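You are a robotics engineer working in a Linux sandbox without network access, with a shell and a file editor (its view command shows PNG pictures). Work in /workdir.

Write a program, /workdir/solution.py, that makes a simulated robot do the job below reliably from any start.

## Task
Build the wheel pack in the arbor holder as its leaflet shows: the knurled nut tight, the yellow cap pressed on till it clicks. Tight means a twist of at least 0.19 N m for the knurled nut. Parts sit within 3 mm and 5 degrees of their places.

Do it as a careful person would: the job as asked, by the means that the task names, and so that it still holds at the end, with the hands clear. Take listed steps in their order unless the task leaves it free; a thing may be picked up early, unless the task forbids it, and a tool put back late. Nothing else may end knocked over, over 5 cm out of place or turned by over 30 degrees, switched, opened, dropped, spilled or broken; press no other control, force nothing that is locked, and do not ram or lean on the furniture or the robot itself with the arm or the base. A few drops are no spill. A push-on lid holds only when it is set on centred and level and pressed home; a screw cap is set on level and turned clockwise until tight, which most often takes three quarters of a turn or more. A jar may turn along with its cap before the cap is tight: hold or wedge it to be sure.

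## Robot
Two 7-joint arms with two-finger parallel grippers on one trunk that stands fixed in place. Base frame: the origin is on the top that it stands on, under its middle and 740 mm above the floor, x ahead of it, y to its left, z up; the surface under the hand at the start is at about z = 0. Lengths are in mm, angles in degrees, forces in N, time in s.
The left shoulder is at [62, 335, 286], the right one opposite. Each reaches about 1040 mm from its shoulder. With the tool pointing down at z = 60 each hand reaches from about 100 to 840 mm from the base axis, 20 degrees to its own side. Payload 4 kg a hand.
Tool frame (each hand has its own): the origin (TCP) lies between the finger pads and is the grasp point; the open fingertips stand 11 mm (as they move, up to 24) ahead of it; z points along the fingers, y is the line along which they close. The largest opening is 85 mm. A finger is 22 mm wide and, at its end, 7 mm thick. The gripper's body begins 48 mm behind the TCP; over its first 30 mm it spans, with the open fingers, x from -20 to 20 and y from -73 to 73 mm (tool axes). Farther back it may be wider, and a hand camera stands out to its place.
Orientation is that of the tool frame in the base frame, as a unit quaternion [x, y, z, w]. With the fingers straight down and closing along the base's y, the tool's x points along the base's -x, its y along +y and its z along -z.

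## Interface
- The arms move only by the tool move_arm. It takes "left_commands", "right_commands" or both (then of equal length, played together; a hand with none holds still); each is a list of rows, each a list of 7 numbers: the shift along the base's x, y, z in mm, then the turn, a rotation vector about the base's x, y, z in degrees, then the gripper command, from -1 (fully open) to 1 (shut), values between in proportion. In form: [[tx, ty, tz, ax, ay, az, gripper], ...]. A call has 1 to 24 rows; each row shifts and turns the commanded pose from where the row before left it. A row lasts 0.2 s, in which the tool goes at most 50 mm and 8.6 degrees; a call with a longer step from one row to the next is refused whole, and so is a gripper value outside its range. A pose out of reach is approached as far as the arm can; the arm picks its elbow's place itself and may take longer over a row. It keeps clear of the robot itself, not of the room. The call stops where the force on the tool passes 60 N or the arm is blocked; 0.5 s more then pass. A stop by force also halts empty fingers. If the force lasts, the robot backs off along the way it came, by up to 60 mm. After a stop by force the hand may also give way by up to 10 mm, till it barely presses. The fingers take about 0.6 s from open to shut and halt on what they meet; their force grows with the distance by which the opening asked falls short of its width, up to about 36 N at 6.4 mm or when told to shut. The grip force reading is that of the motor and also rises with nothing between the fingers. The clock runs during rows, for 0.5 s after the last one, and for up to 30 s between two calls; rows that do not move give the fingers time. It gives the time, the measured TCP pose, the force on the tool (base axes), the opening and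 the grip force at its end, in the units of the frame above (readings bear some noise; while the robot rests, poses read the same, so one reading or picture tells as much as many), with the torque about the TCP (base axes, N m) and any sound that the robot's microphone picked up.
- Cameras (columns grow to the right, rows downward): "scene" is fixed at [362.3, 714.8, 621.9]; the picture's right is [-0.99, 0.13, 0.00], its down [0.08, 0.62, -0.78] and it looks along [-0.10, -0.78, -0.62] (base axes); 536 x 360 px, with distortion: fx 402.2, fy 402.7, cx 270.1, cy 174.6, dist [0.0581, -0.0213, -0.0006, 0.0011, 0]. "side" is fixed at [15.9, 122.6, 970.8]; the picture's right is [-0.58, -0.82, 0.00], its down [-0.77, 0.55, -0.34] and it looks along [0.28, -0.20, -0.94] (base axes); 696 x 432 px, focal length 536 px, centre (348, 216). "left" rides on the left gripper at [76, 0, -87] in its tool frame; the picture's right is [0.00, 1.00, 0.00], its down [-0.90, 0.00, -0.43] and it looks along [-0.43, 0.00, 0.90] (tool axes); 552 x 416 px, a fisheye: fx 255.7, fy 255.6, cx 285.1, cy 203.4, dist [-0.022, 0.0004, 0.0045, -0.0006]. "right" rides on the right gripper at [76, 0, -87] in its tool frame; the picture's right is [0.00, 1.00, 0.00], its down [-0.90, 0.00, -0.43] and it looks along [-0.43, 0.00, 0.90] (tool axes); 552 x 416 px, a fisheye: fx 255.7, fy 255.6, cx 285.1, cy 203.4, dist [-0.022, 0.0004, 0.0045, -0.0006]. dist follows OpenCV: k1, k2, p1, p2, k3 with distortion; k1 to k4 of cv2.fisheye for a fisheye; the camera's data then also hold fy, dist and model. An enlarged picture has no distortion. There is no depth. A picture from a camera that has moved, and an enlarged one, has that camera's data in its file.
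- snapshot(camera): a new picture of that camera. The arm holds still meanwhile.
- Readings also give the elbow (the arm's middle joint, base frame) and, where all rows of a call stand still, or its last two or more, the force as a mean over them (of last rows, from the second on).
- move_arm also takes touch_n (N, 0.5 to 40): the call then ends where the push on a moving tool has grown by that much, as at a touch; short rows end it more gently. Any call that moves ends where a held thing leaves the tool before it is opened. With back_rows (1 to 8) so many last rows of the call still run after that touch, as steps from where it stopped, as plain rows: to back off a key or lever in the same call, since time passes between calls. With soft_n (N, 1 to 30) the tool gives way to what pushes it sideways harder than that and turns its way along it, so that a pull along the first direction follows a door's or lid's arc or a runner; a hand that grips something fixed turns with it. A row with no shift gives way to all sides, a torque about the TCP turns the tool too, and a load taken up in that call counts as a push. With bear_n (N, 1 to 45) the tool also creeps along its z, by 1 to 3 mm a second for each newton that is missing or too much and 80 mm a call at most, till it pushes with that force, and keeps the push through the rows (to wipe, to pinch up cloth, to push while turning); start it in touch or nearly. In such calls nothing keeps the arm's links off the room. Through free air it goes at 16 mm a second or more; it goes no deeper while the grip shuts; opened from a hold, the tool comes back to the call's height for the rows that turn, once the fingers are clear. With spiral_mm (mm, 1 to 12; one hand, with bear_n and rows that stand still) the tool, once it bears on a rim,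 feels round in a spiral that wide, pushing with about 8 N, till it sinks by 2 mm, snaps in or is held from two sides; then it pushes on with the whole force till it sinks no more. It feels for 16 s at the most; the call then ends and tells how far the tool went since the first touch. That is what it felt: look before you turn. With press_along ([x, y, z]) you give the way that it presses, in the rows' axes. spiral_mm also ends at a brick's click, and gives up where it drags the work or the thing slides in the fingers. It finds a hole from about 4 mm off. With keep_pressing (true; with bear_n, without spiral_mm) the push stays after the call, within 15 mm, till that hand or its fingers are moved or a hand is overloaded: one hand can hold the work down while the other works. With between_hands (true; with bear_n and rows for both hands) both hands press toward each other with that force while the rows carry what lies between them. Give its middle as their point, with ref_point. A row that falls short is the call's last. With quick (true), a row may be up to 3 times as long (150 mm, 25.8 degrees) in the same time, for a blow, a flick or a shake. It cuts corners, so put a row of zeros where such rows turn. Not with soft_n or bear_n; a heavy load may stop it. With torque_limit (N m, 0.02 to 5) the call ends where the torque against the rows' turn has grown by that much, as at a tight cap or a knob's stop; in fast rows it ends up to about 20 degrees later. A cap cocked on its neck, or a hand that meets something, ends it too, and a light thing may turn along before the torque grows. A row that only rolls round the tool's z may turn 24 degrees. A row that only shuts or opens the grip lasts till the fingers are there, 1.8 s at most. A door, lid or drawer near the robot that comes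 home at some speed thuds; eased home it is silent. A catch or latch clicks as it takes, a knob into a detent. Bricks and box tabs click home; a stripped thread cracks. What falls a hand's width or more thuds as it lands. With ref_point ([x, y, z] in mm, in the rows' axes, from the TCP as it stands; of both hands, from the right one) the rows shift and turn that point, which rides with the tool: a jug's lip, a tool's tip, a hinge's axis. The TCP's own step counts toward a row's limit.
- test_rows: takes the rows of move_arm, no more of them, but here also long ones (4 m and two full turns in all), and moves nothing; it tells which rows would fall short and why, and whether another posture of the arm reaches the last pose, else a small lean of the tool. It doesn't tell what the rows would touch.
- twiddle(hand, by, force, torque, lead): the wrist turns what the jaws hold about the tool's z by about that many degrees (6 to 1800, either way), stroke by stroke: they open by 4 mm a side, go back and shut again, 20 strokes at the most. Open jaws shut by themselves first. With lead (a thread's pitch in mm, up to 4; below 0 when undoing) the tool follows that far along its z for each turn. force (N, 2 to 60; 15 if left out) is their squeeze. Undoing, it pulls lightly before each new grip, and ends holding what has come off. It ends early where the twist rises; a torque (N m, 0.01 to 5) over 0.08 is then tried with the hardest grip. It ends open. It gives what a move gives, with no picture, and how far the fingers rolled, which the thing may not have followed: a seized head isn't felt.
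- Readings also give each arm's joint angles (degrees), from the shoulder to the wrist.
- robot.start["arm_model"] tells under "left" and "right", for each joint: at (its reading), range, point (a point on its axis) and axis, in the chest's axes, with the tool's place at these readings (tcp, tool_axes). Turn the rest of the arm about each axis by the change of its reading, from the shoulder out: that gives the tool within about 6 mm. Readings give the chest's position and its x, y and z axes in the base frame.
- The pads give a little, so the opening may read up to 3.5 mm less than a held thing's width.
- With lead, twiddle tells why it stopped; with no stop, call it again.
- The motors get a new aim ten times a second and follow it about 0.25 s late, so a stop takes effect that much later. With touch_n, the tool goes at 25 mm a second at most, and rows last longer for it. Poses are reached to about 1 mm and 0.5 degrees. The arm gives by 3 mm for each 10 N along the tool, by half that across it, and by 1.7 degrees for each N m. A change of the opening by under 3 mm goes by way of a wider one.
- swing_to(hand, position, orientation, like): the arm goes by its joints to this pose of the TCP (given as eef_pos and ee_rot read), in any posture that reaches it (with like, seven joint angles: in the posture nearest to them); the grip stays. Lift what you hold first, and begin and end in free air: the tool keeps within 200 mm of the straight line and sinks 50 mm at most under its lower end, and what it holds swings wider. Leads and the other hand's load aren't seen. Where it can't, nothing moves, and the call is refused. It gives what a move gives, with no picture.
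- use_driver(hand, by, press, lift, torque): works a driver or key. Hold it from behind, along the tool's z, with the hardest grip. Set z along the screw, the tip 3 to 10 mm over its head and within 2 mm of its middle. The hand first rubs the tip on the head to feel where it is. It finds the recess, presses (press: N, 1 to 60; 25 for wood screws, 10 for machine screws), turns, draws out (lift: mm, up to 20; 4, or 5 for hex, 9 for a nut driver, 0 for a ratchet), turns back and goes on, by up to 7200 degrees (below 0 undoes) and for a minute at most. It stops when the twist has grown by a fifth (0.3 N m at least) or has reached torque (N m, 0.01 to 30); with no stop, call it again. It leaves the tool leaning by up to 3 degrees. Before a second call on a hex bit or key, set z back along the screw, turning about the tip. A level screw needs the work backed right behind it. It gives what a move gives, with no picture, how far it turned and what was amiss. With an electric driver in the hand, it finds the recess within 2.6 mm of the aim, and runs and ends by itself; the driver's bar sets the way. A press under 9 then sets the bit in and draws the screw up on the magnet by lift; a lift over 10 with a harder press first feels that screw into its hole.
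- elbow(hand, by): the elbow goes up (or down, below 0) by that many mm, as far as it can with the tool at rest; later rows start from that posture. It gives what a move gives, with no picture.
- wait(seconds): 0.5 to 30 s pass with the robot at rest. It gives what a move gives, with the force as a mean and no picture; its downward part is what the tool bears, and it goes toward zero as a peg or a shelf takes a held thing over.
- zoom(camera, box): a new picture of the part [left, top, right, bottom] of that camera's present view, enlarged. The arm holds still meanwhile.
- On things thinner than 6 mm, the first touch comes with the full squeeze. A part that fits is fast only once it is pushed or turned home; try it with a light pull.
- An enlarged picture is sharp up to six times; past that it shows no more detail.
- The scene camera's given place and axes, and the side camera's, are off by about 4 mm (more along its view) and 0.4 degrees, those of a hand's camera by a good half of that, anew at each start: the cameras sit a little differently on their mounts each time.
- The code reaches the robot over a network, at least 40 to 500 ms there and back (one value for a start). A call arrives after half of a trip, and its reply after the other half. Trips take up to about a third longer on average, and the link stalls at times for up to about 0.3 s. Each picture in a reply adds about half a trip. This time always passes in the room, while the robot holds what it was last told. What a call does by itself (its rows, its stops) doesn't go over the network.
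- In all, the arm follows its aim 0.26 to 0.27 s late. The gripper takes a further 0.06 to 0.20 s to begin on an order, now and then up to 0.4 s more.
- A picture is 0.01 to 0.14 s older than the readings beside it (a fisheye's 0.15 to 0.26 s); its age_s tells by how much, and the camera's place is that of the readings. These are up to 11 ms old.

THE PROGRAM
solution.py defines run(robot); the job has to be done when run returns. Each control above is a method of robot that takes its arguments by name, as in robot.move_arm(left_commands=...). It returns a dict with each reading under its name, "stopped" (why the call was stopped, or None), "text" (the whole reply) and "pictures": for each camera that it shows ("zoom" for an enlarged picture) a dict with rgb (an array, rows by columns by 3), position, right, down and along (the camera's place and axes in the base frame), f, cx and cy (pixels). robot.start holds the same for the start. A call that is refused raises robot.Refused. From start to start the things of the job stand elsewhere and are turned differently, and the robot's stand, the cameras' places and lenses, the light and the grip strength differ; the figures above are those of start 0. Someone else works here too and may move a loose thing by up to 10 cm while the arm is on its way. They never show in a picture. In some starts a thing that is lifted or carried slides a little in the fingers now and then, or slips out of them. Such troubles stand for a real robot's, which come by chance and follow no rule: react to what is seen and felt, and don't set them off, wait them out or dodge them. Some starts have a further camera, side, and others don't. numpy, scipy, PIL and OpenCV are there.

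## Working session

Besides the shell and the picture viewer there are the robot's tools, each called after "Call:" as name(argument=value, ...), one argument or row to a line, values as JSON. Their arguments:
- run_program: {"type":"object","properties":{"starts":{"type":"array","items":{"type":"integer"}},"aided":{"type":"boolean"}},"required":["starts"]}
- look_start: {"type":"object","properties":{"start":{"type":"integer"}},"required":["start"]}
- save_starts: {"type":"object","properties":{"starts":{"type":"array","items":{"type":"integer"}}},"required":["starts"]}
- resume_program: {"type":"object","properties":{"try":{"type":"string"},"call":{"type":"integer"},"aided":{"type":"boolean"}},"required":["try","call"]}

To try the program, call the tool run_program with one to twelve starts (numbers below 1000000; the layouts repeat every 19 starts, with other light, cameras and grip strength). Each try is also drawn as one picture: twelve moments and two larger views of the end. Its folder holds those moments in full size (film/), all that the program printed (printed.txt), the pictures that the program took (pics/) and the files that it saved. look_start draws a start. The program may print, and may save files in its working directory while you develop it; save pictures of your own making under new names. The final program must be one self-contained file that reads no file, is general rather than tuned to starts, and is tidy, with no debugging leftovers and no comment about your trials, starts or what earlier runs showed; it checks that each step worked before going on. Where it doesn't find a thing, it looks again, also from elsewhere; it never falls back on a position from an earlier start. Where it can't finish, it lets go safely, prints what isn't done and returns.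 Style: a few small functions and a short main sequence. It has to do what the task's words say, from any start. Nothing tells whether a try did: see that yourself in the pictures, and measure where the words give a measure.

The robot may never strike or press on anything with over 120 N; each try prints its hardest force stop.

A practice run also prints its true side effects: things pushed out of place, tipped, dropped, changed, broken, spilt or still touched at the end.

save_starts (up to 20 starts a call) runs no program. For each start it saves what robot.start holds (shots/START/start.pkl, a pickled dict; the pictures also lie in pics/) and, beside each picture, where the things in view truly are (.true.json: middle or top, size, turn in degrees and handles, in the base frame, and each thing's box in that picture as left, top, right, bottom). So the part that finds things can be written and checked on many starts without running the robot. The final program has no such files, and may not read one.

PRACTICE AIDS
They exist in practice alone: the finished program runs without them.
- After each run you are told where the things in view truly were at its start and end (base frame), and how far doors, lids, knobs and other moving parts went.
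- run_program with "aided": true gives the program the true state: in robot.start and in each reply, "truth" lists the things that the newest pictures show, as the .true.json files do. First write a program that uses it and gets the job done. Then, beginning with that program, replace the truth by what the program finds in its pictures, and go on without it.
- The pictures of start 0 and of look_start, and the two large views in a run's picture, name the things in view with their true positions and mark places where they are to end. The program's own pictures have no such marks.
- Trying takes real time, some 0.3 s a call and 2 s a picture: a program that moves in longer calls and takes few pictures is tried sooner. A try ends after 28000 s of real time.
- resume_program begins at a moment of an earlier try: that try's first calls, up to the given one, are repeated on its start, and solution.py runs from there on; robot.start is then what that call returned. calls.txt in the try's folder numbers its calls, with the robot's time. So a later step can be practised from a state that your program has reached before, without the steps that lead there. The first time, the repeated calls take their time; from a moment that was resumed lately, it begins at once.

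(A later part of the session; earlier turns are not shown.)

```bash
cd /workdir && cat src/70_looking.py src/75_grips.py
```

```text
# ---------------------------------------------------------------- looking around

PARKED = np.array([0, -15, 0, 50, 0, 70, 0.0])
ROWS = (((250, 0), (400, 12)), ((200, -15), (330, 5), (430, 25)))  # two sets of stations for overviews: the tool's x and lean
LIKELY, SURE = 0.3, 0.42  # the scores from which a find is worth a closer look, and from which it counts


class Job:
    """What is known of the work place."""

    def __init__(self, robot):
        self.arms = [Arm(robot, "left"), Arm(robot, "right")]  # the one at work comes first
        self.parts = kit()
        self.holder = np.array([300.0, 100, 0]), np.eye(3)  # till it is seen, the walls are taken to be near
        self.ground = self.heights = np.full(CELLS.shape[:2], 200, np.float32)
        self.surveys = 0

    def room(self, *without):
        return Room(np.maximum(self.heights, part_heights(part for part in self.known if part not in without)), self.holder)

    @property
    def known(self):
        return [part for part in self.parts if part.pose is not None]

    @property
    def stack(self):
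        return [part for part in self.parts if part.fitted]


def park(job, arm):
    if np.abs(arm.joints - PARKED).max() > 10:
        travel(job.room(), arm, arm.chain(PARKED)[2])


def go(job, arm, pose):
    """Takes the arm to a pose in free air, with the other one out of its way."""
    job.arms.sort(key=lambda other: other is not arm)
    park(job, job.arms[1])
    travel(job.room(), arm, pose)


def overviews(job, stations):
    """Wide views of the bench from these stations (x, y, lean), each by the arm that it suits."""
    room, views = job.room(), []
    for x, y, lean in stations:
        pose = np.array([x, y, 300.0]), tool(0, lean)
        costs = [strain(room, arm, [pose]) + 1.5 * k for k, arm in enumerate(job.arms)]
        if min(costs) < np.inf:
            arm = job.arms[int(np.argmin(costs))]
            go(job, arm, pose)
            views.append(arm.view(placed(pose, np.array([14, 0, 300])), 180))
    return views


def looking(point, azimuth, lean, off, height=345):
    """The tool's pose from which the camera, at that height, sees the point by so many degrees off the tool's z."""
    axes = tool(azimuth, lean)
    sight = axes @ turn(Y, -off)[:, 2]
    return point + sight * (height - point[2]) / sight[2] - axes @ CAMERA, axes


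def viewpoints(job, arm, point, slope, without=()):
    """For each bearing from which the arm can look at the point at that slope: the cost, and the tool's pose."""
    room, everything, found = job.room(*without), job.room(), {}
    for bearing, height in product(range(0, 360, 20), (350, 400)):
        for pose in looking(point, bearing, 20 - slope, 20, height), looking(point, bearing + 180, slope - 5, -5, height):
            sight = np.linspace(point, placed(pose, CAMERA), 60)[4:]
            cost = strain(everything, arm, [pose]) + height / 100 + 0.01 * angle(pose[1][:, 2], -Z)
            if cost < np.inf and everything.headroom(pose, hand_skin(OPEN)[::5]) > 25 and placed(pose, hand_skin(OPEN))[:, 2].min() > 225:
                cost += 4 * (room.near[0][cell_of(sight)] > sight[:, 2]).any() + np.abs(arm.solve(pose) - arm.joints).max() / 300
                found[bearing] = min(found.get(bearing, (np.inf,)), (cost, pose), key=lambda choice: choice[0])
    return found


def close_views(job, arm, point, radius, slope=28, without=()):
    """Two enlarged views of what lies around the point, from well apart."""
    found = viewpoints(job, arm, point, slope, without)
    if len(found) < 2:
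        raise Failed(f"the {arm.side} camera cannot get there")
    pair = min(product(found, found), key=lambda ab: found[ab[0]][0] + found[ab[1]][0] + 4 * (heading(ab[0] - ab[1])[0] + 0.6) ** 2)
    arm.grip(OPEN)
    views = []
    for bearing in sorted(pair, key=lambda bearing: np.abs(arm.solve(found[bearing][1]) - arm.joints).max()):
        go(job, arm, found[bearing][1])
        views.append(arm.view(point, radius))
    return views


def measure_holder(job, arm):
    """Each arm measures the holder for itself, and with that the mount of its camera."""
    point, views = job.holder[0] + 30 * Z, []
    ahead = np.degrees(np.arctan2(*(point - arm.shoulder)[1::-1]))
    for azimuth, lean, off in ((-110, 0, 20), (0, 10, -5), (110, 0, 20), (55, 0, 20), (-55, 0, 20), (0, -10, 20)):
        pose = looking(point, ahead + azimuth, lean, off)
        if strain(job.room(), arm, [pose]) < np.inf:
            go(job, arm, pose)
            views.append(arm.view(point, 80))
        measured = calibrate(views, job.holder) if len(views) >= 3 else None
        if measured:
            arm.holder, arm.mount = measured
            return
    raise Failed("the holder does not show well enough to measure it")


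def locate_holder(job):
    for arm in job.arms:
        park(job, arm)
    views = []
    for stations in ([(300, 90, 5), (300, -70, 5)], [(400, 0, 10), (250, 0, 0)], [(320, 240, 5), (320, -220, 5)]):
        views += overviews(job, stations)
        pose, score = find_holder(views)
        if score > 0.45:
            job.holder = pose
            for arm in list(job.arms):
                measure_holder(job, arm)
            job.holder = job.arms[0].holder
            return
    raise Failed("the holder was not found")


def sweep(job, near=None):
    """Overviews in rows across the bench, from other stations after each survey; or only of the stretch near a point."""
    rows = ROWS[job.surveys % 2]
    places = job.holder[0][1] + np.arange(-385, 560, 110) + 35 * (job.surveys % 3)
    if near is not None:
        places = sorted(sorted(places, key=lambda y: abs(y - near[1]))[:3])
    stations = [(x, y, lean) for k, y in enumerate(places) for x, lean in rows[::(-1) ** k]]
    return overviews(job, stations if job.arms[0].side == "right" else stations[::-1])


def survey(job):
    """Looks over the whole bench for the loose parts and for what stands in the way."""
    views = sweep(job)
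    job.ground, job.surveys = ground_heights(views, job.holder), job.surveys + 1
    loose = [part for part in job.parts if not part.fitted]
    for part in loose:
        part.lose()
    for part in sorted(loose, key=lambda part: (-max(part.shape.radius, 20), part.colour in ("grey", "black"), part.colour)):
        pose, score = find(views, part, job.known, job.ground)
        part.pose = pose if score > LIKELY else None
    job.heights = bench_heights(views, job.ground, job.known)


def middle_of(part, pose=None):
    """The part's middle, and the radius around it that a picture has to show."""
    shape = part.shape
    return placed(pose or part.pose, (shape.low + shape.high) / 2 * Z), np.hypot(shape.radius, (shape.high - shape.low) / 2) + 20


def inspect(job, arm, part):
    """Measures the part's pose from near by."""
    views = close_views(job, arm, *middle_of(part), slope=36 if part.shape is ARBOR else 28, without=[part])
    fits = [fit_near(views, part, part.pose[0]), rated(views, part, polished(views, part.shape, [part.pose]))]
    pose, score = max(fits, key=lambda fit: fit[1])
    if score < SURE - 0.07 * (part.shape is ARBOR):
        part.missed.append(part.pose[0])
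        part.lose(part.pose[0])
        raise Failed(f"the {part.name} is not where it was seen")
    if part.shape.symmetric and angle(pose[1][:, 2], part.pose[1][:, 2]) > 90:
        pose = flipped(pose)
    part.pose = refine(views, part.shape, pose, reaches=(0.7, 0.5, 0.5, 0.4))[0]
    if part.shape is ARBOR:
        part.pose = foot_pose(views, part.pose)


def on_holder(arm, part, height, yaw=0):
    """The part's pose on the holder, at that height over its seat."""
    return arm.holder[0] + (part.seat + height) * Z, arm.holder[1] @ turn(Z, yaw)


def check_seat(job, part, height):
    """Looks whether the part is on the holder, at that height over its seat. Gives its pose there, or None."""
    seat = on_holder(job.arms[0], part, height)
    views = close_views(job, job.arms[0], *middle_of(part, seat), slope=38, without=job.stack)
    poses = [shifted(seat, z * Z) for z in (0, -2, 2)]
    pose, score = rated(views, part, best_fit(views, part.shape, poses, reaches=(2, 1.5, 1, 1, 0.7, 0.7), freedom=np.eye(6)[:3]))
    return pose if score > LIKELY and np.linalg.norm(pose[0] - seat[0]) < 2.9 else None


def seated(job, part):
    part.pose = check_seat(job, part, part.loose)
    part.fitted = part.pose is not None
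    return part.fitted


def look_on_pack(job, part):
    """Looks for a part that has stuck on its way to its seat, or has fallen onto the pack. Gives whether it is there."""
    arm, fits = job.arms[0], []
    views = close_views(job, arm, arm.holder[0] + 150 * Z, 120, slope=45, without=job.stack)
    masks, near = [view.mask(part.colour) for view in views], np.linalg.norm(CELLS - arm.holder[0], axis=-1) < 40
    for floor in np.arange(max(part.seat + part.shape.low - 45, 25), ARBOR_TOP, 18):
        seeds = peaks(views, masks, floor + 15, part.shape.radius, 2, near)
        fits += [fit_near(views, part, seed, floor) for seed in [arm.holder[0], *seeds]]
    pose, score = max(fits, key=lambda fit: fit[1])
    if score > SURE:
        part.pose, part.fitted = pose, np.linalg.norm(pose[0] - on_holder(arm, part, part.loose)[0]) < 2.9
    return score > SURE


def relocate(job, part):
    """Looks for a lost part: on the pack if it was over it, around the place where it was lost, then everywhere."""
    last, part.last = part.last, None
    if last is not None:
        if np.linalg.norm((last - job.holder[0])[:2]) < 45 and (seated(job, part) or look_on_pack(job, part)):
            return
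        pose, score = find(sweep(job, last), part, job.known, job.ground)
        if score > SURE + 0.08:
            part.pose = pose
            return
    survey(job)
    if part.pose is None and not (part.tried and look_on_pack(job, part)):
        raise Failed(f"the {part.name} was not found")


# ---------------------------------------------------------------- choosing a grip

LEANS = (0, 15, 30, 40, 48, 56, 70, 80, 90, -15, -30, -45, -60, -75, -90)  # of the tool against the part's axis
OVERTURNED = (100, 110, 125, 140, 150, 180, -100, -110, -125, -140, -150)


@dataclass(eq=False)
class Plan:
    """A way to pick a part up."""
    pose: tuple  # of the tool as it grips
    hold: Hold
    opening: float  # with which the fingers come
    cost: float
    arm: Arm = None
    direct: bool = False  # whether it leads straight to the holder

    @property
    def hover(self):
        return shifted(self.pose, -HOVER * self.pose[1][:, 2])

    def resembles(self, other):
        return np.linalg.norm(self.pose[0] - other.pose[0]) < 10 and np.linalg.norm(turn_vector(self.pose[1] @ other.pose[1].T)) < 25


def round_grasps(part, leans):
    """The ways to grip the part across its axis from one side, as plans in the part's own frame."""
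    for (rank, (radius, low, high)), lean in product(enumerate(part.bands), leans):
        axes, tip, line = tool(0, lean), tip_depth(2 * radius), np.outer(np.arange(low + 0.25, high, 0.5), Z)
        heights = (20, 26, 34, 44, 52, 60, 92, 100) if high - low > 50 else np.arange(high + 3, low, -3)[:7]
        shifts = [(0, 0), (0, 3), (0, 6), (0, 9)] if abs(lean) > 15 else [(0, 3), (0, 9)] + [(5, 3), (-5, 3)] * (lean == 0)
        spots = [(height, *shift) for height, shift in product(heights, shifts)]
        if high - low <= 8:  # of a thin rim that lies on the bench, only the pads' foremost corners get hold
            corner = 11 * np.sign(round(axes[2, 0], 3))
            spots += [(low + short, corner, 0) if abs(lean) < 90 else (high - short, -corner, 0) for short in (2, 3)]
        for (height, aside, depth), gap in product(spots, (6, 3.5)):
            pose, opening = (height * Z + axes @ [aside, 0, depth - tip], axes), min(2 * (radius + gap), OPEN)
            x, _, z = placed(inverse(pose), line).T
            contact = 0.5 * ((np.abs(x) < 10) & (z < tip - 1) & (z > tip - 36)).sum()
            skin = placed(inverse(pose), part.shape.skin[::3])
            if contact >= min(4.5, 0.4 * (high - low)) and not in_hand(skin, 2 * radius, 3) and not in_hand(skin, opening, 3):
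                weak = 0.4 * max(min(10, high - low - 1) - contact, 0) + 0.04 * max(18 - contact, 0) + (9 - depth) * abs(axes[0, 2]) / 5
                cost = weak + abs(aside) / 4 + 3 * rank + 0.01 * abs(lean) + (lean < 0) + 2 * (gap < 6)
                yield Plan(pose, Hold(part, inverse(pose), 2 * radius), opening, cost)


def end_grasps(part):
    """The ways to grip a small part by its two ends, which frees one that has rolled against something."""
    shape, axes = part.shape, np.array([Y, Z, X]).T
    width = shape.high - shape.low
    if shape.radius <= 30 and shape is not ARBOR:
        for aside, short, gap in product((0, 6, -6), (0, 0.4 * shape.radius), (6, 3.5)):
            pose = axes @ [aside, 0, -short - tip_depth(width)], axes
            yield Plan(pose, Hold(part, inverse(pose), width), width + 2 * gap, 6 + abs(aside) / 4 + short / 6 + 2 * (gap < 6))


def ways_to_grip(part, grasps):
    """These grasps from all sides, the likeliest first."""
    ends = [part.pose, flipped(part.pose)] if part.reversible else [part.pose]
    sides = [(azimuth, (centre, axes @ turn(Z, azimuth))) for centre, axes in ends for azimuth in range(0, 360, 10)]
    ways = []
    for grasp, (azimuth, side) in product(grasps, sides):
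        pose, hold = compose(side, grasp.pose), grasp.hold
        tilt = np.degrees(np.arccos(min(abs(pose[1][2, 2]), 1)))
        if tilt < 72 and pose[1][2, 2] < 0:
            cost = grasp.cost + 0.02 * tilt + 3 * pose[1][2, 1] ** 2
            if part.shape is ARBOR:
                hold = replace(hold, pose=compose(hold.pose, (0 * Z, turn(Z, -azimuth % 90))))
                lever = np.linalg.norm((placed(pose, 12 * Z) - placed(part.pose, BALANCE * Z))[:2])
                cost += 0.1 * max(lever - 8, 0) + 0.3 * max(lever - 22, 0)
            ways.append(Plan(pose, hold, grasp.opening, cost))
    return sorted(ways, key=lambda way: way.cost)


def plan_grip(room, arms, part, grasps, onward):
    """The cheapest plan to pick the part up, or None. onward(arm, hold) gives the cost of what is to follow."""
    best, least, known = None, np.inf, {}
    for way in ways_to_grip(part, grasps):
        if way.cost > least:
            break
        pose, fingers = way.pose, hand_skin(way.opening)
        cost = way.cost + room.crowding(placed(pose, np.vstack([fingers, hand_skin(way.hold.width)])))
        if cost >= least:
            continue
        cost += max(room.crowding(placed(shifted(pose, -back * pose[1][:, 2]), fingers)) for back in (15, HOVER)) / 2
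        cost += 6 * sum(way.resembles(other) for other in part.tried)
        for arm in arms:
            key, total = (arm, way.hold.pose[0].tobytes(), way.hold.pose[1].tobytes()), cost + 0.5 * (arm is not arms[0])
            if total + known.get(key, 0) < least:
                total += strain(room, arm, column(pose, way.hold))
                if total < least and strain(room, arm, column(way.hover)) < np.inf:
                    known[key] = known[key] if key in known else onward(arm, way.hold)
                    if total + known[key] < least:
                        least = total + known[key]
                        best = replace(way, cost=least, arm=arm)
    return best


def placing(room, arm, hold, places):
    """Of these poses for the held part the one that suits the arm best: its cost, and the tool's pose there."""
    best = np.inf, None
    for place in places:
        pose = compose(place, inverse(hold.pose))
        cost = strain(room, arm, column(pose, hold)) if pose[1][2, 2] < 0.1 else np.inf
        if cost < best[0]:
            cost += room.crowding(placed(pose, np.vstack([hand_skin(hold.width), hand_skin(hold.release)])))
            cost += np.abs(arm.solve(pose) - arm.joints).max() / 200 if arm.hold else 0
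            best = min(best, (cost, pose), key=lambda choice: choice[0])
    return best


def fitting(room, stack, arm, hold):
    """The best way to bring the held part as far down to its seat as the hand can go: its cost, and the tool's pose."""
    part = hold.part
    points = np.vstack([np.zeros((1, 3))] + [other.shape.skin[::5] + other.seat * Z for other in stack])
    way = part.mouth - part.seat - part.shape.low
    for height in [part.loose] if part.loose else np.arange(0, way - 3.5, 2):
        near = placed(hold.pose, points - (part.seat + height) * Z)
        if not in_hand(near, hold.width, 4) and not in_hand(near, hold.release, 4):
            yaws = range(0, 360, 90 if part.shape is ARBOR else 15)
            cost, pose = placing(room, arm, hold, [on_holder(arm, part, height, yaw) for yaw in yaws])
            return cost + 0.06 * max(height - 15, 0) + max(9 - way + height, 0), pose
    return np.inf, None


def handy(arm, place):
    """Whether the arm can come at a part in this pose from its upper end."""
    axis = place[1][:, 2]
    return axis[2] > 0.5 or (axis[0] < 0.1 and 350 < np.linalg.norm(place[0] + 200 * axis + 240 * Z - arm.shoulder) < 600)


def setting_down(room, arm, hold):
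    """The best way to set the held part on a free spot, upright if it can be: its cost, and the tool's pose."""
    shape, own = hold.part.shape, hold.pose[1]
    upright = np.degrees(np.arctan2(own[0, 2], -own[2, 2])) if abs(own[1, 2]) < 0.5 else 0
    for tilt, drop in ((0, 0), (97, 0)) if shape is ARBOR else ((0, 0), (25, 0), (90, 0), (90, 4)):
        turns = [tool(azimuth, upright - tilt * np.sign(upright)) @ own for azimuth in range(0, 360, 30)]
        places = [(spot + Z * (shape.depth(axes[:, 2]) + drop), axes) for spot in room.free_spots for axes in turns]
        cost, pose = placing(room, arm, hold, [place for place in places
                                               if handy(arm, place) and room.crowding(placed(place, shape.skin[::23]) + 4 * Z) == 0])
        if pose is not None:
            return cost + tilt / 30, pose
    return np.inf, None


def grip_to_move(job, part):
    """A plan by which the part can be set down in a better place or position."""
    room = job.room(part)
    grasps = [*round_grasps(part, LEANS if part.reversible else LEANS + OVERTURNED), *end_grasps(part)]
    return plan_grip(room, job.arms, part, grasps, lambda arm, hold: setting_down(room, arm, hold)[0])


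def grip_to_fit(job, part):
    """A plan that leads straight to the holder, unless it is much easier to set the part down first."""
    beside = job.room(part, *job.stack)
    direct = plan_grip(job.room(part), job.arms, part, round_grasps(part, LEANS),
                       lambda arm, hold: fitting(beside, job.stack, arm, hold)[0])
    detour = None if direct and direct.cost < 12 else grip_to_move(job, part)
    if detour and (not direct or detour.cost + 4 * (1 + len(part.tried)) < direct.cost):
        return detour
    return direct and replace(direct, direct=True)


def walled_in(job, part):
    """Whether the part lies where it will be hard to grip once the parts before it are on the holder."""
    if part.pose is None or np.linalg.norm((part.pose[0] - job.holder[0])[:2]) > 90:
        return False
    later, count = copy(job), job.parts.index(part)
    later.parts = [replace(p, pose=on_holder(job.arms[0], p, 0), fitted=True) for p in job.parts[:count]] + job.parts[count:]
    plan = grip_to_fit(later, part)
    return not (plan and plan.direct and plan.cost < 7)
```

```bash
cd /workdir && cat src/30_vision.py src/40_finding.py src/45_bench.py
```

```text
# ---------------------------------------------------------------- pictures

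BINS, CELL = 12, 2
CELLS = lattice(np.arange(-80, 760, CELL), np.arange(-700, 760, CELL), [0])[:, :, 0]
COLOURS = {  # ranges of hue (degrees), saturation and brightness (the bench has 1)
    "red": ((-20, 9), (0.45, 1), (0.25, 9)),
    "orange": ((9, 24), (0.5, 1), (0.5, 9)),
    "brass": ((36, 56), (0.42, 1), (0.35, 9)),
    "yellow": ((40, 62), (0.62, 1), (0.6, 9)),
    "green": ((110, 165), (0.3, 1), (0.25, 9)),
    "blue": ((208, 240), (0.5, 1), (0.3, 9)),
    "teal": ((180, 212), (0.18, 0.62), (0.25, 1.3)),
    "wood": ((20, 38), (0.2, 0.62), (0.45, 2)),
    "beige": ((35, 56), (0.065, 0.22), (0.6, 1.6)),
    "black": ((-60, 300), (0, 0.35), (0, 0.62)),
    "grey": ((-60, 300), (0, 0.17), (0.6, 9)),
}


def recent_property(method):
    """A property that is remembered for the last few views only, since it takes much memory."""
    return property(lru_cache(maxsize=4)(method))


def camera_of(picture):
    axes = np.stack([picture[k] for k in ("right", "down", "along")], 1)
    return np.array(picture["position"]), Rotation.from_matrix(axes).as_matrix()


def mounted(camera, error):
    position, axes = camera
    return position + axes @ error[:3], axes @ turn(error[3:], 1)


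class View:
    """An enlarged (so undistorted) picture with its camera."""

    def __init__(self, picture, arm):
        self.arm, self.told = arm, camera_of(picture)
        self.f, self.middle = picture["f"], np.array([picture["cx"], picture["cy"]]) - 0.5
        self.raw, self.size = picture["rgb"], np.array(picture["rgb"].shape[1::-1])

    @property
    def rgb(self):
        return self.raw / np.float32(self.arm.white)

    @property
    def given(self):
        """The camera's pose as the arm's readings have it."""
        return shifted(self.told, -self.arm.offset)

    @property
    def camera(self):
        """The camera's pose, corrected by the shift and turn in which its mount is off."""
        return mounted(self.given, self.arm.mount)

    def project(self, points, camera=None):
        eye, axes = camera or self.camera
        local = (points - eye) @ axes
        return self.f * local[..., :2] / np.maximum(local[..., 2:], 1) + self.middle

    def within(self, pixels, margin=2):
        return ((pixels > margin) & (pixels < self.size - 1 - margin)).all(-1)

    def scale(self, point):
        """Pixels for each mm at that point."""
        eye, axes = self.camera
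        return self.f / max((point - eye) @ axes[:, 2], 1)

    def sample(self, image, points):
        """The image's values at a lattice of points, and which of them are in view."""
        pixels = self.project(points).astype(np.float32)
        return cv2.remap(image.astype(np.float32), pixels, None, cv2.INTER_LINEAR), self.within(pixels)

    @recent_property
    def hsv(self):
        hsv = cv2.cvtColor(cv2.GaussianBlur(self.rgb, (0, 0), 0.8), cv2.COLOR_RGB2HSV)
        hsv[..., 0] = (hsv[..., 0] + 60) % 360 - 60
        bench = (hsv[..., 1] < 0.15) & (hsv[..., 2] > 70) & (hsv[..., 2] < 175)
        hsv[..., 2] /= np.median(hsv[..., 2][bench]) if bench.mean() > 0.05 else 115
        return hsv

    def mask(self, colour):
        low, high = zip(*COLOURS[colour])
        return cv2.inRange(self.hsv, low, high) > 0

    @cached_property
    def contrast(self):
        """Where grey is lighter or darker than its near surroundings."""
        light = np.uint8(np.clip(50 * np.log(self.hsv[..., 2] + 0.05) + 160, 0, 255))
        return (cv2.absdiff(light, cv2.medianBlur(light, 45)) > 6) & (self.hsv[..., 1] < 0.25)

    @recent_property
    def edges(self):
        """Edge points; and for each direction and pixel the nearest such point and its distance."""
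        image = cv2.GaussianBlur(np.log(self.rgb + 40), (0, 0), 0.9 if self.f < 700 else 1.3)
        gx, gy = cv2.Sobel(image, -1, 1, 0), cv2.Sobel(image, -1, 0, 1)
        xx, yy, xy = (gx * gx).sum(2), (gy * gy).sum(2), (gx * gy).sum(2)
        strength, normal = np.sqrt(xx + yy), np.arctan2(2 * xy, xx - yy) / 2
        across = np.dstack([np.cos(normal), np.sin(normal)])
        pixels = np.float32(np.dstack(np.indices(strength.shape)[::-1]))
        ahead, behind = (cv2.remap(strength, pixels + s * across, None, cv2.INTER_LINEAR) for s in (1, -1))
        least = np.maximum(4 * np.median(strength), 0.14 * cv2.dilate(strength, np.ones((21, 21))))
        ridge = strength > np.maximum(np.maximum(ahead, behind), least)
        pixels += across * ((ahead - behind) / (4 * strength - 2 * ahead - 2 * behind + 1e-6) * ridge)[..., None]
        points, nearest, distance, first = [], [], [], 0
        for k in range(BINS):
            chosen = ridge & (np.cos(2 * (normal - k * np.pi / BINS)) > np.cos(2 * np.pi / BINS))
            chosen[0, 0] = True
            d, label = cv2.distanceTransformWithLabels(np.uint8(~chosen), cv2.DIST_L2, 5, labelType=cv2.DIST_LABEL_PIXEL)
            points.append(pixels[chosen])
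            nearest.append(np.uint16(np.minimum(label - 1 + first, 65535)))
            distance.append(np.uint8(np.minimum(4 * d, 255)))
            first += chosen.sum()
        return np.vstack(points), np.array(nearest), np.array(distance)

    def outline(self, shape, pose, camera=None):
        """The shape's visible edge points, their pixels, their normals in the picture and their direction bins."""
        camera = camera or self.camera
        points, tangents = shape.edges(pose, camera[0])
        pixels = self.project(points, camera)
        along = unit(self.project(points + 0.1 * tangents, camera) - pixels + 1e-9)
        normals = along[:, ::-1] * [-1, 1]
        return points, pixels, normals, np.round(np.arctan2(normals[:, 1], normals[:, 0]) * BINS / np.pi).astype(int) % BINS


def match(view, shape, pose, reach):
    """Pairs the shape's edge points with the picture's: points, directions of the gaps, gaps (mm) and weights."""
    eye, axes = view.camera
    points, pixels, normals, bins = view.outline(shape, pose)
    seen = view.within(pixels)
    points, pixels, normals, bins = points[seen], pixels[seen], normals[seen], bins[seen]
    found, nearest, _ = view.edges
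    column, row = np.round(pixels).astype(int).T
    offset = found[nearest[bins, row, column]] - pixels
    plane = np.c_[normals, -((pixels - view.middle) * normals).sum(1) / view.f] @ axes.T
    scale = view.f / ((points - eye) @ axes[:, 2]) * np.linalg.norm(plane, axis=1)
    gap = (offset * normals).sum(1) / scale
    away = np.hypot(gap, np.maximum(np.linalg.norm(offset, axis=1) - 1, 0) / scale / 2)
    weight = np.maximum(1 - (away / np.maximum(reach, 1.8 / scale)) ** 2, 0) ** 2
    return points, unit(plane), gap, weight


def support(views, shape, pose, reach=0.7):
    """The share of the shape's edges that the views bear out, low unless they do so in both directions."""
    found, wanted = 0, 10
    for view in views:
        _, push, _, weight = match(view, shape, pose, reach)
        normals = push @ view.camera[1][:, :2]
        found += np.sqrt(abs(np.linalg.det(normals.T @ (normals * weight[:, None]))))
        wanted += np.sqrt(abs(np.linalg.det(normals.T @ normals)))
    return found / wanted


def refine(views, shape, pose, reaches=(4, 3, 2, 2, 1.5, 1, 1, 0.7, 0.7), freedom=np.eye(6)):
    """Fits the pose to the edges by the motions that freedom's rows allow. Gives it with the share of edges borne out."""
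    centre, axes = pose
    for reach in reaches:
        points, push, gap, weight = (np.concatenate(c) for c in zip(*(match(v, shape, (centre, axes), reach) for v in views)))
        rows = np.hstack([push, np.cross(points - centre, push) / 20]) @ freedom.T
        step = np.linalg.solve(rows.T @ (rows * weight[:, None]) + 0.2 * np.eye(len(freedom)), rows.T @ (weight * gap)) @ freedom
        centre, axes = centre + step[:3], turn(step[3:] / 20, np.degrees(1)) @ axes
    return (centre, axes), support(views, shape, (centre, axes), reaches[-1])


def search(views, shape, poses, shifts, blur=2.0, keep=4):
    """Tries each pose at each shift and gives the few whose edges lie nearest to the pictures'."""
    total, count = np.zeros((len(poses), len(shifts))), np.full((len(poses), 1), 10.0)
    for view in views:
        camera, distance = view.camera, view.edges[2]
        middle = np.mean([pose[0] for pose in poses], 0)
        moves = np.round(view.project(middle + shifts) - view.project(middle)).astype(int) @ [1, view.size[0]]
        worth = np.exp(-0.5 * (np.arange(256, dtype=np.float32) / (4 * blur * view.scale(middle))) ** 2)
        for k, pose in enumerate(poses):
            _, pixels, _, bins = view.outline(shape, pose, camera)
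            used = np.linspace(0, len(pixels) - 1, 60).astype(int)
            used = used[view.within(pixels[used])]
            index = bins[used] * distance[0].size + np.round(pixels[used]).astype(int) @ [1, view.size[0]]
            total[k] += worth[distance.take(index[:, None] + moves, mode="clip")].sum(0)
            count[k] += len(used)
    score = total / count
    return [(poses[k][0] + shifts[score[k].argmax()], poses[k][1]) for k in np.argsort(-score.max(1))[:keep]]


def best_fit(views, shape, poses, **options):
    return max((refine(views, shape, pose, **options) for pose in poses), key=lambda fit: fit[1])


def polished(views, shape, poses, freedom=np.eye(6), **options):
    """The best fit from these poses, then nudged every way and fitted again for as long as that improves it."""
    best = best_fit(views, shape, poses, freedom=freedom, **options)
    while True:
        (centre, axes), lever = best[0], max(shape.radius, shape.high)
        poses = [(centre + step[:3], turn(step[3:] / lever, np.degrees(1)) @ axes) for step in np.vstack([freedom, -freedom]) * 1.8]
        better = best_fit(views, shape, poses, freedom=freedom, reaches=(1.5, 1, 1, 0.7, 0.7))
        if better[1] < best[1] + 0.005:
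            return best
        best = better


def mosaic(views, images, points):
    """The mean of the views' images at a lattice of points."""
    total, seen = 0, 0
    for view, image in zip(views, images):
        values, within = view.sample(image, points)
        total, seen = total + values * within, seen + within
    return total / np.maximum(seen, 1)


def peaks(views, masks, height, radius, most, allowed=True):
    """The places at that height where the views agree best that their masks are set."""
    points = CELLS + height * Z
    share = ndimage.gaussian_filter(mosaic(views, masks, points) * allowed, 0.6 * radius / CELL)
    top = (share == ndimage.maximum_filter(share, 7)) & (share > 0.03)
    return points[top][np.argsort(-share[top])[:most]]


def showing(views, point, most=4):
    """The views that show the point best."""
    views = [view for view in views if view.within(view.project(point), 12)]
    return sorted(views, key=lambda view: -view.scale(point) * (view.camera[0] - point)[2] / np.linalg.norm(view.camera[0] - point))[:most]


# ---------------------------------------------------------------- finding things

UPRIGHT = np.eye(6)[[0, 1, 2, 5]]


def around(reach, step, heights=(0,)):
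    span = np.arange(-reach, reach + 0.01, step)
    return lattice(span, span, heights).reshape(-1, 3)


def find_holder(views):
    def fitted(view, point, reach):
        poses = [(point * [1, 1, 0], turn(Z, yaw)) for yaw in range(-90, 90, 3)]
        return best_fit([view], HOLDER, search([view], HOLDER, poses, around(reach, 1.5), blur=1), reaches=(2, 1.5, 1, 1), freedom=UPRIGHT)

    seeds = peaks(views, [view.mask("teal") for view in views], BOARD, 75, 3)
    fits = [fitted(view, fitted(view, seed, 39)[0][0], 21) for seed in seeds for view in showing(views, seed)]
    (centre, axes), score = max(fits, key=lambda fit: fit[1], default=((0 * Z, np.eye(3)), 0))
    return (centre * [1, 1, 0], axes), score


def calibrate(views, rough):
    """From one camera's views of the holder from several sides: the holder's pose, and how the camera's mount is off."""
    marks = lattice((-30, 30), (-30, 30), (BOARD, SOCKET_TOP)).reshape(-1, 3)
    poses = [(rough[0] + z * Z, rough[1] @ turn(Z, yaw)) for z in range(-9, 10, 3) for yaw in (-1.5, 0, 1.5)]
    fits = [best_fit([view], HOLDER, search([view], HOLDER, poses, around(15, 0.6), blur=0.5),
                     reaches=(1, 1, 0.7, 0.7, 0.5, 0.5), freedom=UPRIGHT) for view in views]
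    seen = [(view, view.project(placed(pose, marks))) for view, (pose, score) in zip(views, fits) if score > 0.35]
    if len(seen) < 3:
        return None

    def holder(x):
        return rough[0] + [x[0], x[1], 0], rough[1] @ turn(Z, x[2])

    def errors(x):
        gaps = [view.project(placed(holder(x), marks), mounted(view.given, x[3:])) - pixels for view, pixels in seen]
        return np.r_[np.ravel(gaps), x[3:] / [2, 2, 3, 0.25, 0.25, 0.25]]

    x = least_squares(errors, np.zeros(9), loss="soft_l1").x
    return holder(x), x[3:]


def resting_poses(part, point):
    """The ways in which the part may rest with its middle over the point, and its lowest end level with it."""
    if part.shape is ARBOR:
        tilts, step = (0, 20, 40, 58, 72, 82, 91, 97, 104), 6
    else:
        tilts, step = range(0, 91 if part.shape.symmetric else 181, 15), 15
    axes = [turn(Z, yaw) @ turn(Y, tilt) for tilt in tilts
            for yaw in np.linspace(0, 360, 1 + int(360 / step * np.sin(np.radians(tilt))), endpoint=False)]
    return [(point + Z * part.shape.depth(a[:, 2]), a) for a in axes]


def colour_share(views, part, pose):
    """How much of the part's surface at this pose has the part's colour."""
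    skin = part.shape.skin[::7]
    points = placed(pose, skin[(np.abs(skin[:, 2]) <= FLANGE) | (part.shape is not ARBOR)])[None]
    values, seen = zip(*(view.sample(view.mask(part.colour), points) for view in views))
    return (np.array(values) * seen).sum() / (np.sum(seen) + 1)


def rated(views, part, fit):
    """The fit, with its score lowered unless the part's colour shows there too."""
    return fit[0], fit[1] * min(1.0, colour_share(views, part, fit[0]) / 0.4)


def fit_near(views, part, point, floor=0, fit=polished):
    """The pose near the point, resting at about the floor's height, that explains the views best; and its score."""
    poses = resting_poses(part, np.r_[point[:2], floor])
    shifts = around(max(16, 0.8 * part.shape.radius), 2, (0, BOARD, PEDESTAL))
    return rated(views, part, fit(views, part.shape, search(views, part.shape, poses, shifts)))


def find(views, part, others, ground):
    """Looks for the part wherever the ground is low and free of the other parts. Gives its likeliest pose and the score."""
    def plausible(pose, score):
        points = placed(pose, part.shape.skin[::5])
        afloat = (points[:, 2] - ground[cell_of(points)]).min() > 6
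        doubted = any(np.linalg.norm(pose[0] - place) < 15 for place in part.missed) or any(other.covers(pose[0]) for other in others)
        return pose, score * 0.6 ** (int(afloat) + int(doubted))

    masks = [view.contrast if part.colour == "grey" else view.mask(part.colour) for view in views]
    height, dull = PEDESTAL + 10 if part.shape.radius > 24 else 20, part.colour in ("grey", "black")
    fits = []
    for seed in sorted(peaks(views, masks, height, min(part.shape.radius, 30), 50 if dull else 8, ground < 40), key=lambda seed: seed[1]):
        near = showing(views, seed)
        if len(near) > 1 and not any(other.covers(seed) for other in others):
            fits.append((*plausible(*fit_near(near, part, seed, fit=best_fit)), near))
    fits = [plausible(*rated(near, part, polished(near, part.shape, [pose]))) for pose, _, near in sorted(fits, key=lambda fit: -fit[1])[:3]]
    return max(fits, key=lambda fit: fit[1], default=(None, 0))


def foot_pose(views, pose):
    """The arbor's pose, turned about its axis so that its x and y lie along the sides of its square foot.

    It goes by the directions of the foot's faint edges, since a shadow shifts the ones that lie on the bench.
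    """
    starts, ends = np.array(outline(OCTAGON, -36) + [((x, y, -35), (x, y, -7)) for x, y in OCTAGON], float).transpose(1, 0, 2)
    lines, offsets = np.linspace(starts, ends, 16, axis=1), np.linspace(-1, 1, 9) * np.repeat([2.0, 0.8], 8)[:, None]

    def sharpness(view, pose):
        eye = placed(inverse(pose), view.camera[0])
        bands = lines[:, :, None] + (offsets[..., None] * unit(np.cross(ends - starts, eye - starts))[:, None])[:, None]
        light = np.log(view.sample(view.hsv[..., 2], placed(pose, bands).reshape(256, 9, 3))[0] + 0.05).reshape(16, 16, 9)
        slopes = np.clip(np.diff(light) / np.diff(offsets)[:, None], -0.13, 0.13)
        shown = unhidden(lines.reshape(-1, 3), eye, in_foot).reshape(16, 16, 1)
        return np.abs((slopes * shown).sum(1)).max(1) @ np.linalg.norm(ends - starts, axis=1)

    poses = [(pose[0], pose[1] @ turn(Z, yaw)) for yaw in range(90)]
    scores = [sum(sharpness(view, pose) for view in views) for pose in poses]
    return poses[ndimage.gaussian_filter1d(scores, 1, mode="wrap").argmax()]


def between_pads(view, shape, hand, believed):
    """The pose of a held part, which may have slid and turned along the pads; its score; and how far it has gone."""
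    pads, sight = hand[1][:, 1], frame(believed[0] - view.camera[0]).T
    pivot = placed(hand, 12 * Z) if shape is ARBOR else believed[0]
    across = np.c_[sight[:2], np.zeros((2, 3))]
    free = np.vstack([across, np.r_[0, 0, 0, pads]])

    def gone(pose):
        x, y, z = placed(pose, placed(inverse(believed), pivot)) - pivot
        return np.linalg.norm([x, y, max(z, -0.4 * z)]) + 0.3 * angle(pose[1][:, 2], believed[1][:, 2])

    def fitted(pose, freedom=free):
        return refine([view], shape, pose, (2, 1.5, 1, 1, 0.7, 0.5, 0.5), freedom)

    def worth(fit):
        return fit[1] - 0.015 * gone(fit[0])

    turns = [turn(pads, tilt) for tilt in range(-30, 31, 3)]
    poses = [(pivot + by @ (believed[0] - pivot) - drop * Z, by @ believed[1]) for by in turns for drop in (0, 5, 10, 15)]
    slid = max(map(fitted, search([view], shape, poses, around(6, 1) @ sight, blur=0.7, keep=10)), key=worth)[0]
    slid = max((fitted(shifted(slid, depth * unit(slid[0] - view.camera[0]))) for depth in np.arange(-9, 9.1, 1.5)), key=worth)
    still = fitted(believed, free if shape is ARBOR else across)
    pose, score = slid if worth(slid) > worth(still) + 0.06 else still
    return pose, score, gone(pose)


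# ---------------------------------------------------------------- what stands in the way

LEAFLET = 210  # half its width
BOARD_BUMPS = (  # pegs, socket and pedestals of the two boards: x, y, half width, height
    [(-35, 3, 8, 17), (45, 3, 8, 17), (-35, -81, 8, 17), (45, -81, 8, 17), (45, 83, 5, 17), (-35, 83, 22, 26)],
    [(-35, 0, 10, 29), (35, -81, 10, 29), (30, 79, 10, 29), (-45, -83, 5, 17)])


def cell_of(points):
    index = np.clip((points[..., :2] - CELLS[0, 0, :2]) / CELL + 0.5, 0, np.array(CELLS.shape[:2]) - 1).astype(int)
    return index[..., 0], index[..., 1]


def block(pose, x, y, half, height):
    """The heights of an upright block that stands at (x, y) in the pose's frame."""
    return height * (np.abs(((CELLS - pose[0]) @ pose[1])[..., :2] - (x, y)) <= half).all(-1)


def rectangles(views, colour):
    """Poses and half sizes of the boards of that colour."""
    mask = np.uint8(mosaic(views, [view.mask(colour) for view in views], CELLS + BOARD * Z) > 0.5)
    mask = cv2.morphologyEx(cv2.morphologyEx(mask, cv2.MORPH_OPEN, np.ones((5, 5))), cv2.MORPH_CLOSE, np.ones((17, 17)))
    for contour in cv2.findContours(mask, cv2.RETR_EXTERNAL, cv2.CHAIN_APPROX_NONE)[0]:
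        if cv2.contourArea(contour) > 9000 / CELL ** 2:
            middle, size, yaw = cv2.minAreaRect(np.float32(CELLS[contour[:, 0, 1], contour[:, 0, 0], :2]))
            yield (np.r_[middle, 0], turn(Z, yaw + 90 * (size[0] > size[1]))), np.sort(size) / 2 + 1


def board_heights(views, pose):
    """Tells the two wooden boards, and which way round they lie, by their pegs."""
    def shape(bumps):
        tops = [(np.array([x, y, 0]), line_samples(rectangle(r, r, z)) if r > 20 else circle_samples(r, z)) for x, y, r, z in bumps]
        return Wire([(at + p, t) for at, (p, t) in tops], lambda p: p[..., 2] < 0)

    near = showing(views, pose[0], 6)
    choices = [(bumps, (pose[0], pose[1] @ turn(Z, yaw))) for bumps in BOARD_BUMPS for yaw in (0, 180)]
    bumps, pose = max(choices, key=lambda choice: support(near, shape(choice[0]), choice[1], 2.5))
    return np.max([block(pose, 0, 0, (80, 125), BOARD)] + [block(pose, x, y, r + 1, z) for x, y, r, z in bumps], 0)


def kit_heights(views, pose, half):
    """The neighbouring job's board: what stands on it is carved out by where the views see past it."""
    heights = block(pose, 0, 0, half, BOARD)
    board, bench = [view.mask("beige") for view in views], [view.mask("beige") | view.mask("grey") for view in views]
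    cells = CELLS[heights > 0][None]
    solid, top = True, BOARD
    for z in range(18, 130, 4):
        solid = solid & (mosaic(views, board if z < 40 else bench, cells + z * Z)[0] < 0.15)
        top = np.where(solid, z + 4, top)
    heights[heights > 0] = top
    return heights


def best_edge(worth, yaw):
    sums = ndimage.uniform_filter1d(worth[cell_of(CELLS @ turn(Z, yaw).T)], 2 * LEAFLET // CELL, 1, mode="constant")
    return sums.max(), yaw, sums.argmax()


def leaflet_heights(views, holder):
    """The leaflets lean back from their lower edges, which show as long steps from the grey bench to white paper."""
    light = mosaic(views, [view.hsv[..., 2] * (view.hsv[..., 1] < 0.15) for view in views], CELLS + 2 * Z)
    seen = mosaic(views, [np.ones(view.size[::-1], bool) for view in views], CELLS) > 0.5
    paper, bench = (np.roll(ndimage.uniform_filter(light, 3), shift, 0) for shift in (-3, 4))
    sheet = np.roll(ndimage.uniform_filter(np.float32(light > 1.2), (21, 3)), -12, 0) > 0.55
    step = sheet & (paper > 1.2) & (paper > 1.3 * bench) & (bench > 0.4) & (CELLS[..., 0] > holder[0][0] + 90)
    worth = np.where(step, 1.0, -0.5) * ndimage.binary_erosion(seen, iterations=10)
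    heights = np.zeros(light.shape)
    while True:
        score, yaw, index = max(best_edge(worth, yaw) for yaw in np.arange(-15, 15.1, 0.5))
        if score < 0.1:
            return heights
        local = CELLS @ turn(Z, yaw) - CELLS.reshape(-1, 3)[index]
        beside = np.abs(local[..., 1]) < LEAFLET + 3
        heights = np.maximum(heights, beside * np.clip(1.45 * (local[..., 0] + 4), 0, 270))
        worth[beside] = -0.5


def stray_heights(views, explained):
    """What else shows in brass or blue: fittings, with the bar that carries them, and hoses that lie about."""
    stray = mosaic(views, [view.mask("brass") | view.mask("blue") for view in views], CELLS + 35 * Z) > 0.5
    stray = ndimage.binary_opening(stray & ~ndimage.binary_dilation(explained, iterations=15))
    return 60 * ndimage.binary_dilation(stray, np.ones((3, 3)), iterations=12)


def fixed_heights(holder):
    """The holder, the robot's trunk and the arms' feet."""
    base = (0 * Z, np.eye(3))
    return np.max([block(holder, 0, 0, PLATE, BOARD), block(holder, 0, 0, BLOCK + 1, SOCKET_TOP), block(base, 0, 0, 50, 120),
                   block(base, 0, 0, (88, 28), 120), block(base, -60, 0, (85, 30), 2000)]
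                  + [block(holder, x, y, 6, 15) for x, y, _ in SCREWS]
                  + [340 * (np.linalg.norm(CELLS - (60, y, 0), axis=-1) < 60) for y in (-330, 330)], 0)


def part_heights(parts):
    heights = np.zeros(CELLS.shape[:2], np.float32)
    for part in parts:
        points = placed(part.pose, part.shape.skin)
        np.maximum.at(heights, cell_of(points), points[:, 2])
    return heights


def ground_heights(views, holder):
    """The heights of the fixtures, the leaflets and the wooden boards."""
    boards = [board_heights(views, pose) for pose, _ in rectangles(views, "wood")]
    return np.max([fixed_heights(holder), leaflet_heights(views, holder)] + boards, 0)


def bench_heights(views, ground, parts):
    """The heights of all that stands on the bench, but for the parts."""
    under_parts = ndimage.binary_dilation(part_heights(parts) > 0, iterations=3)
    kits = [kit_heights(views, pose, half) for pose, half in rectangles(views, "beige")]
    heights = np.max([ground] + [np.where(under_parts, np.minimum(heights, BOARD), heights) for heights in kits], 0)
    return np.maximum(heights, stray_heights(views, under_parts | (heights > BOARD))).astype(np.float32)
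```

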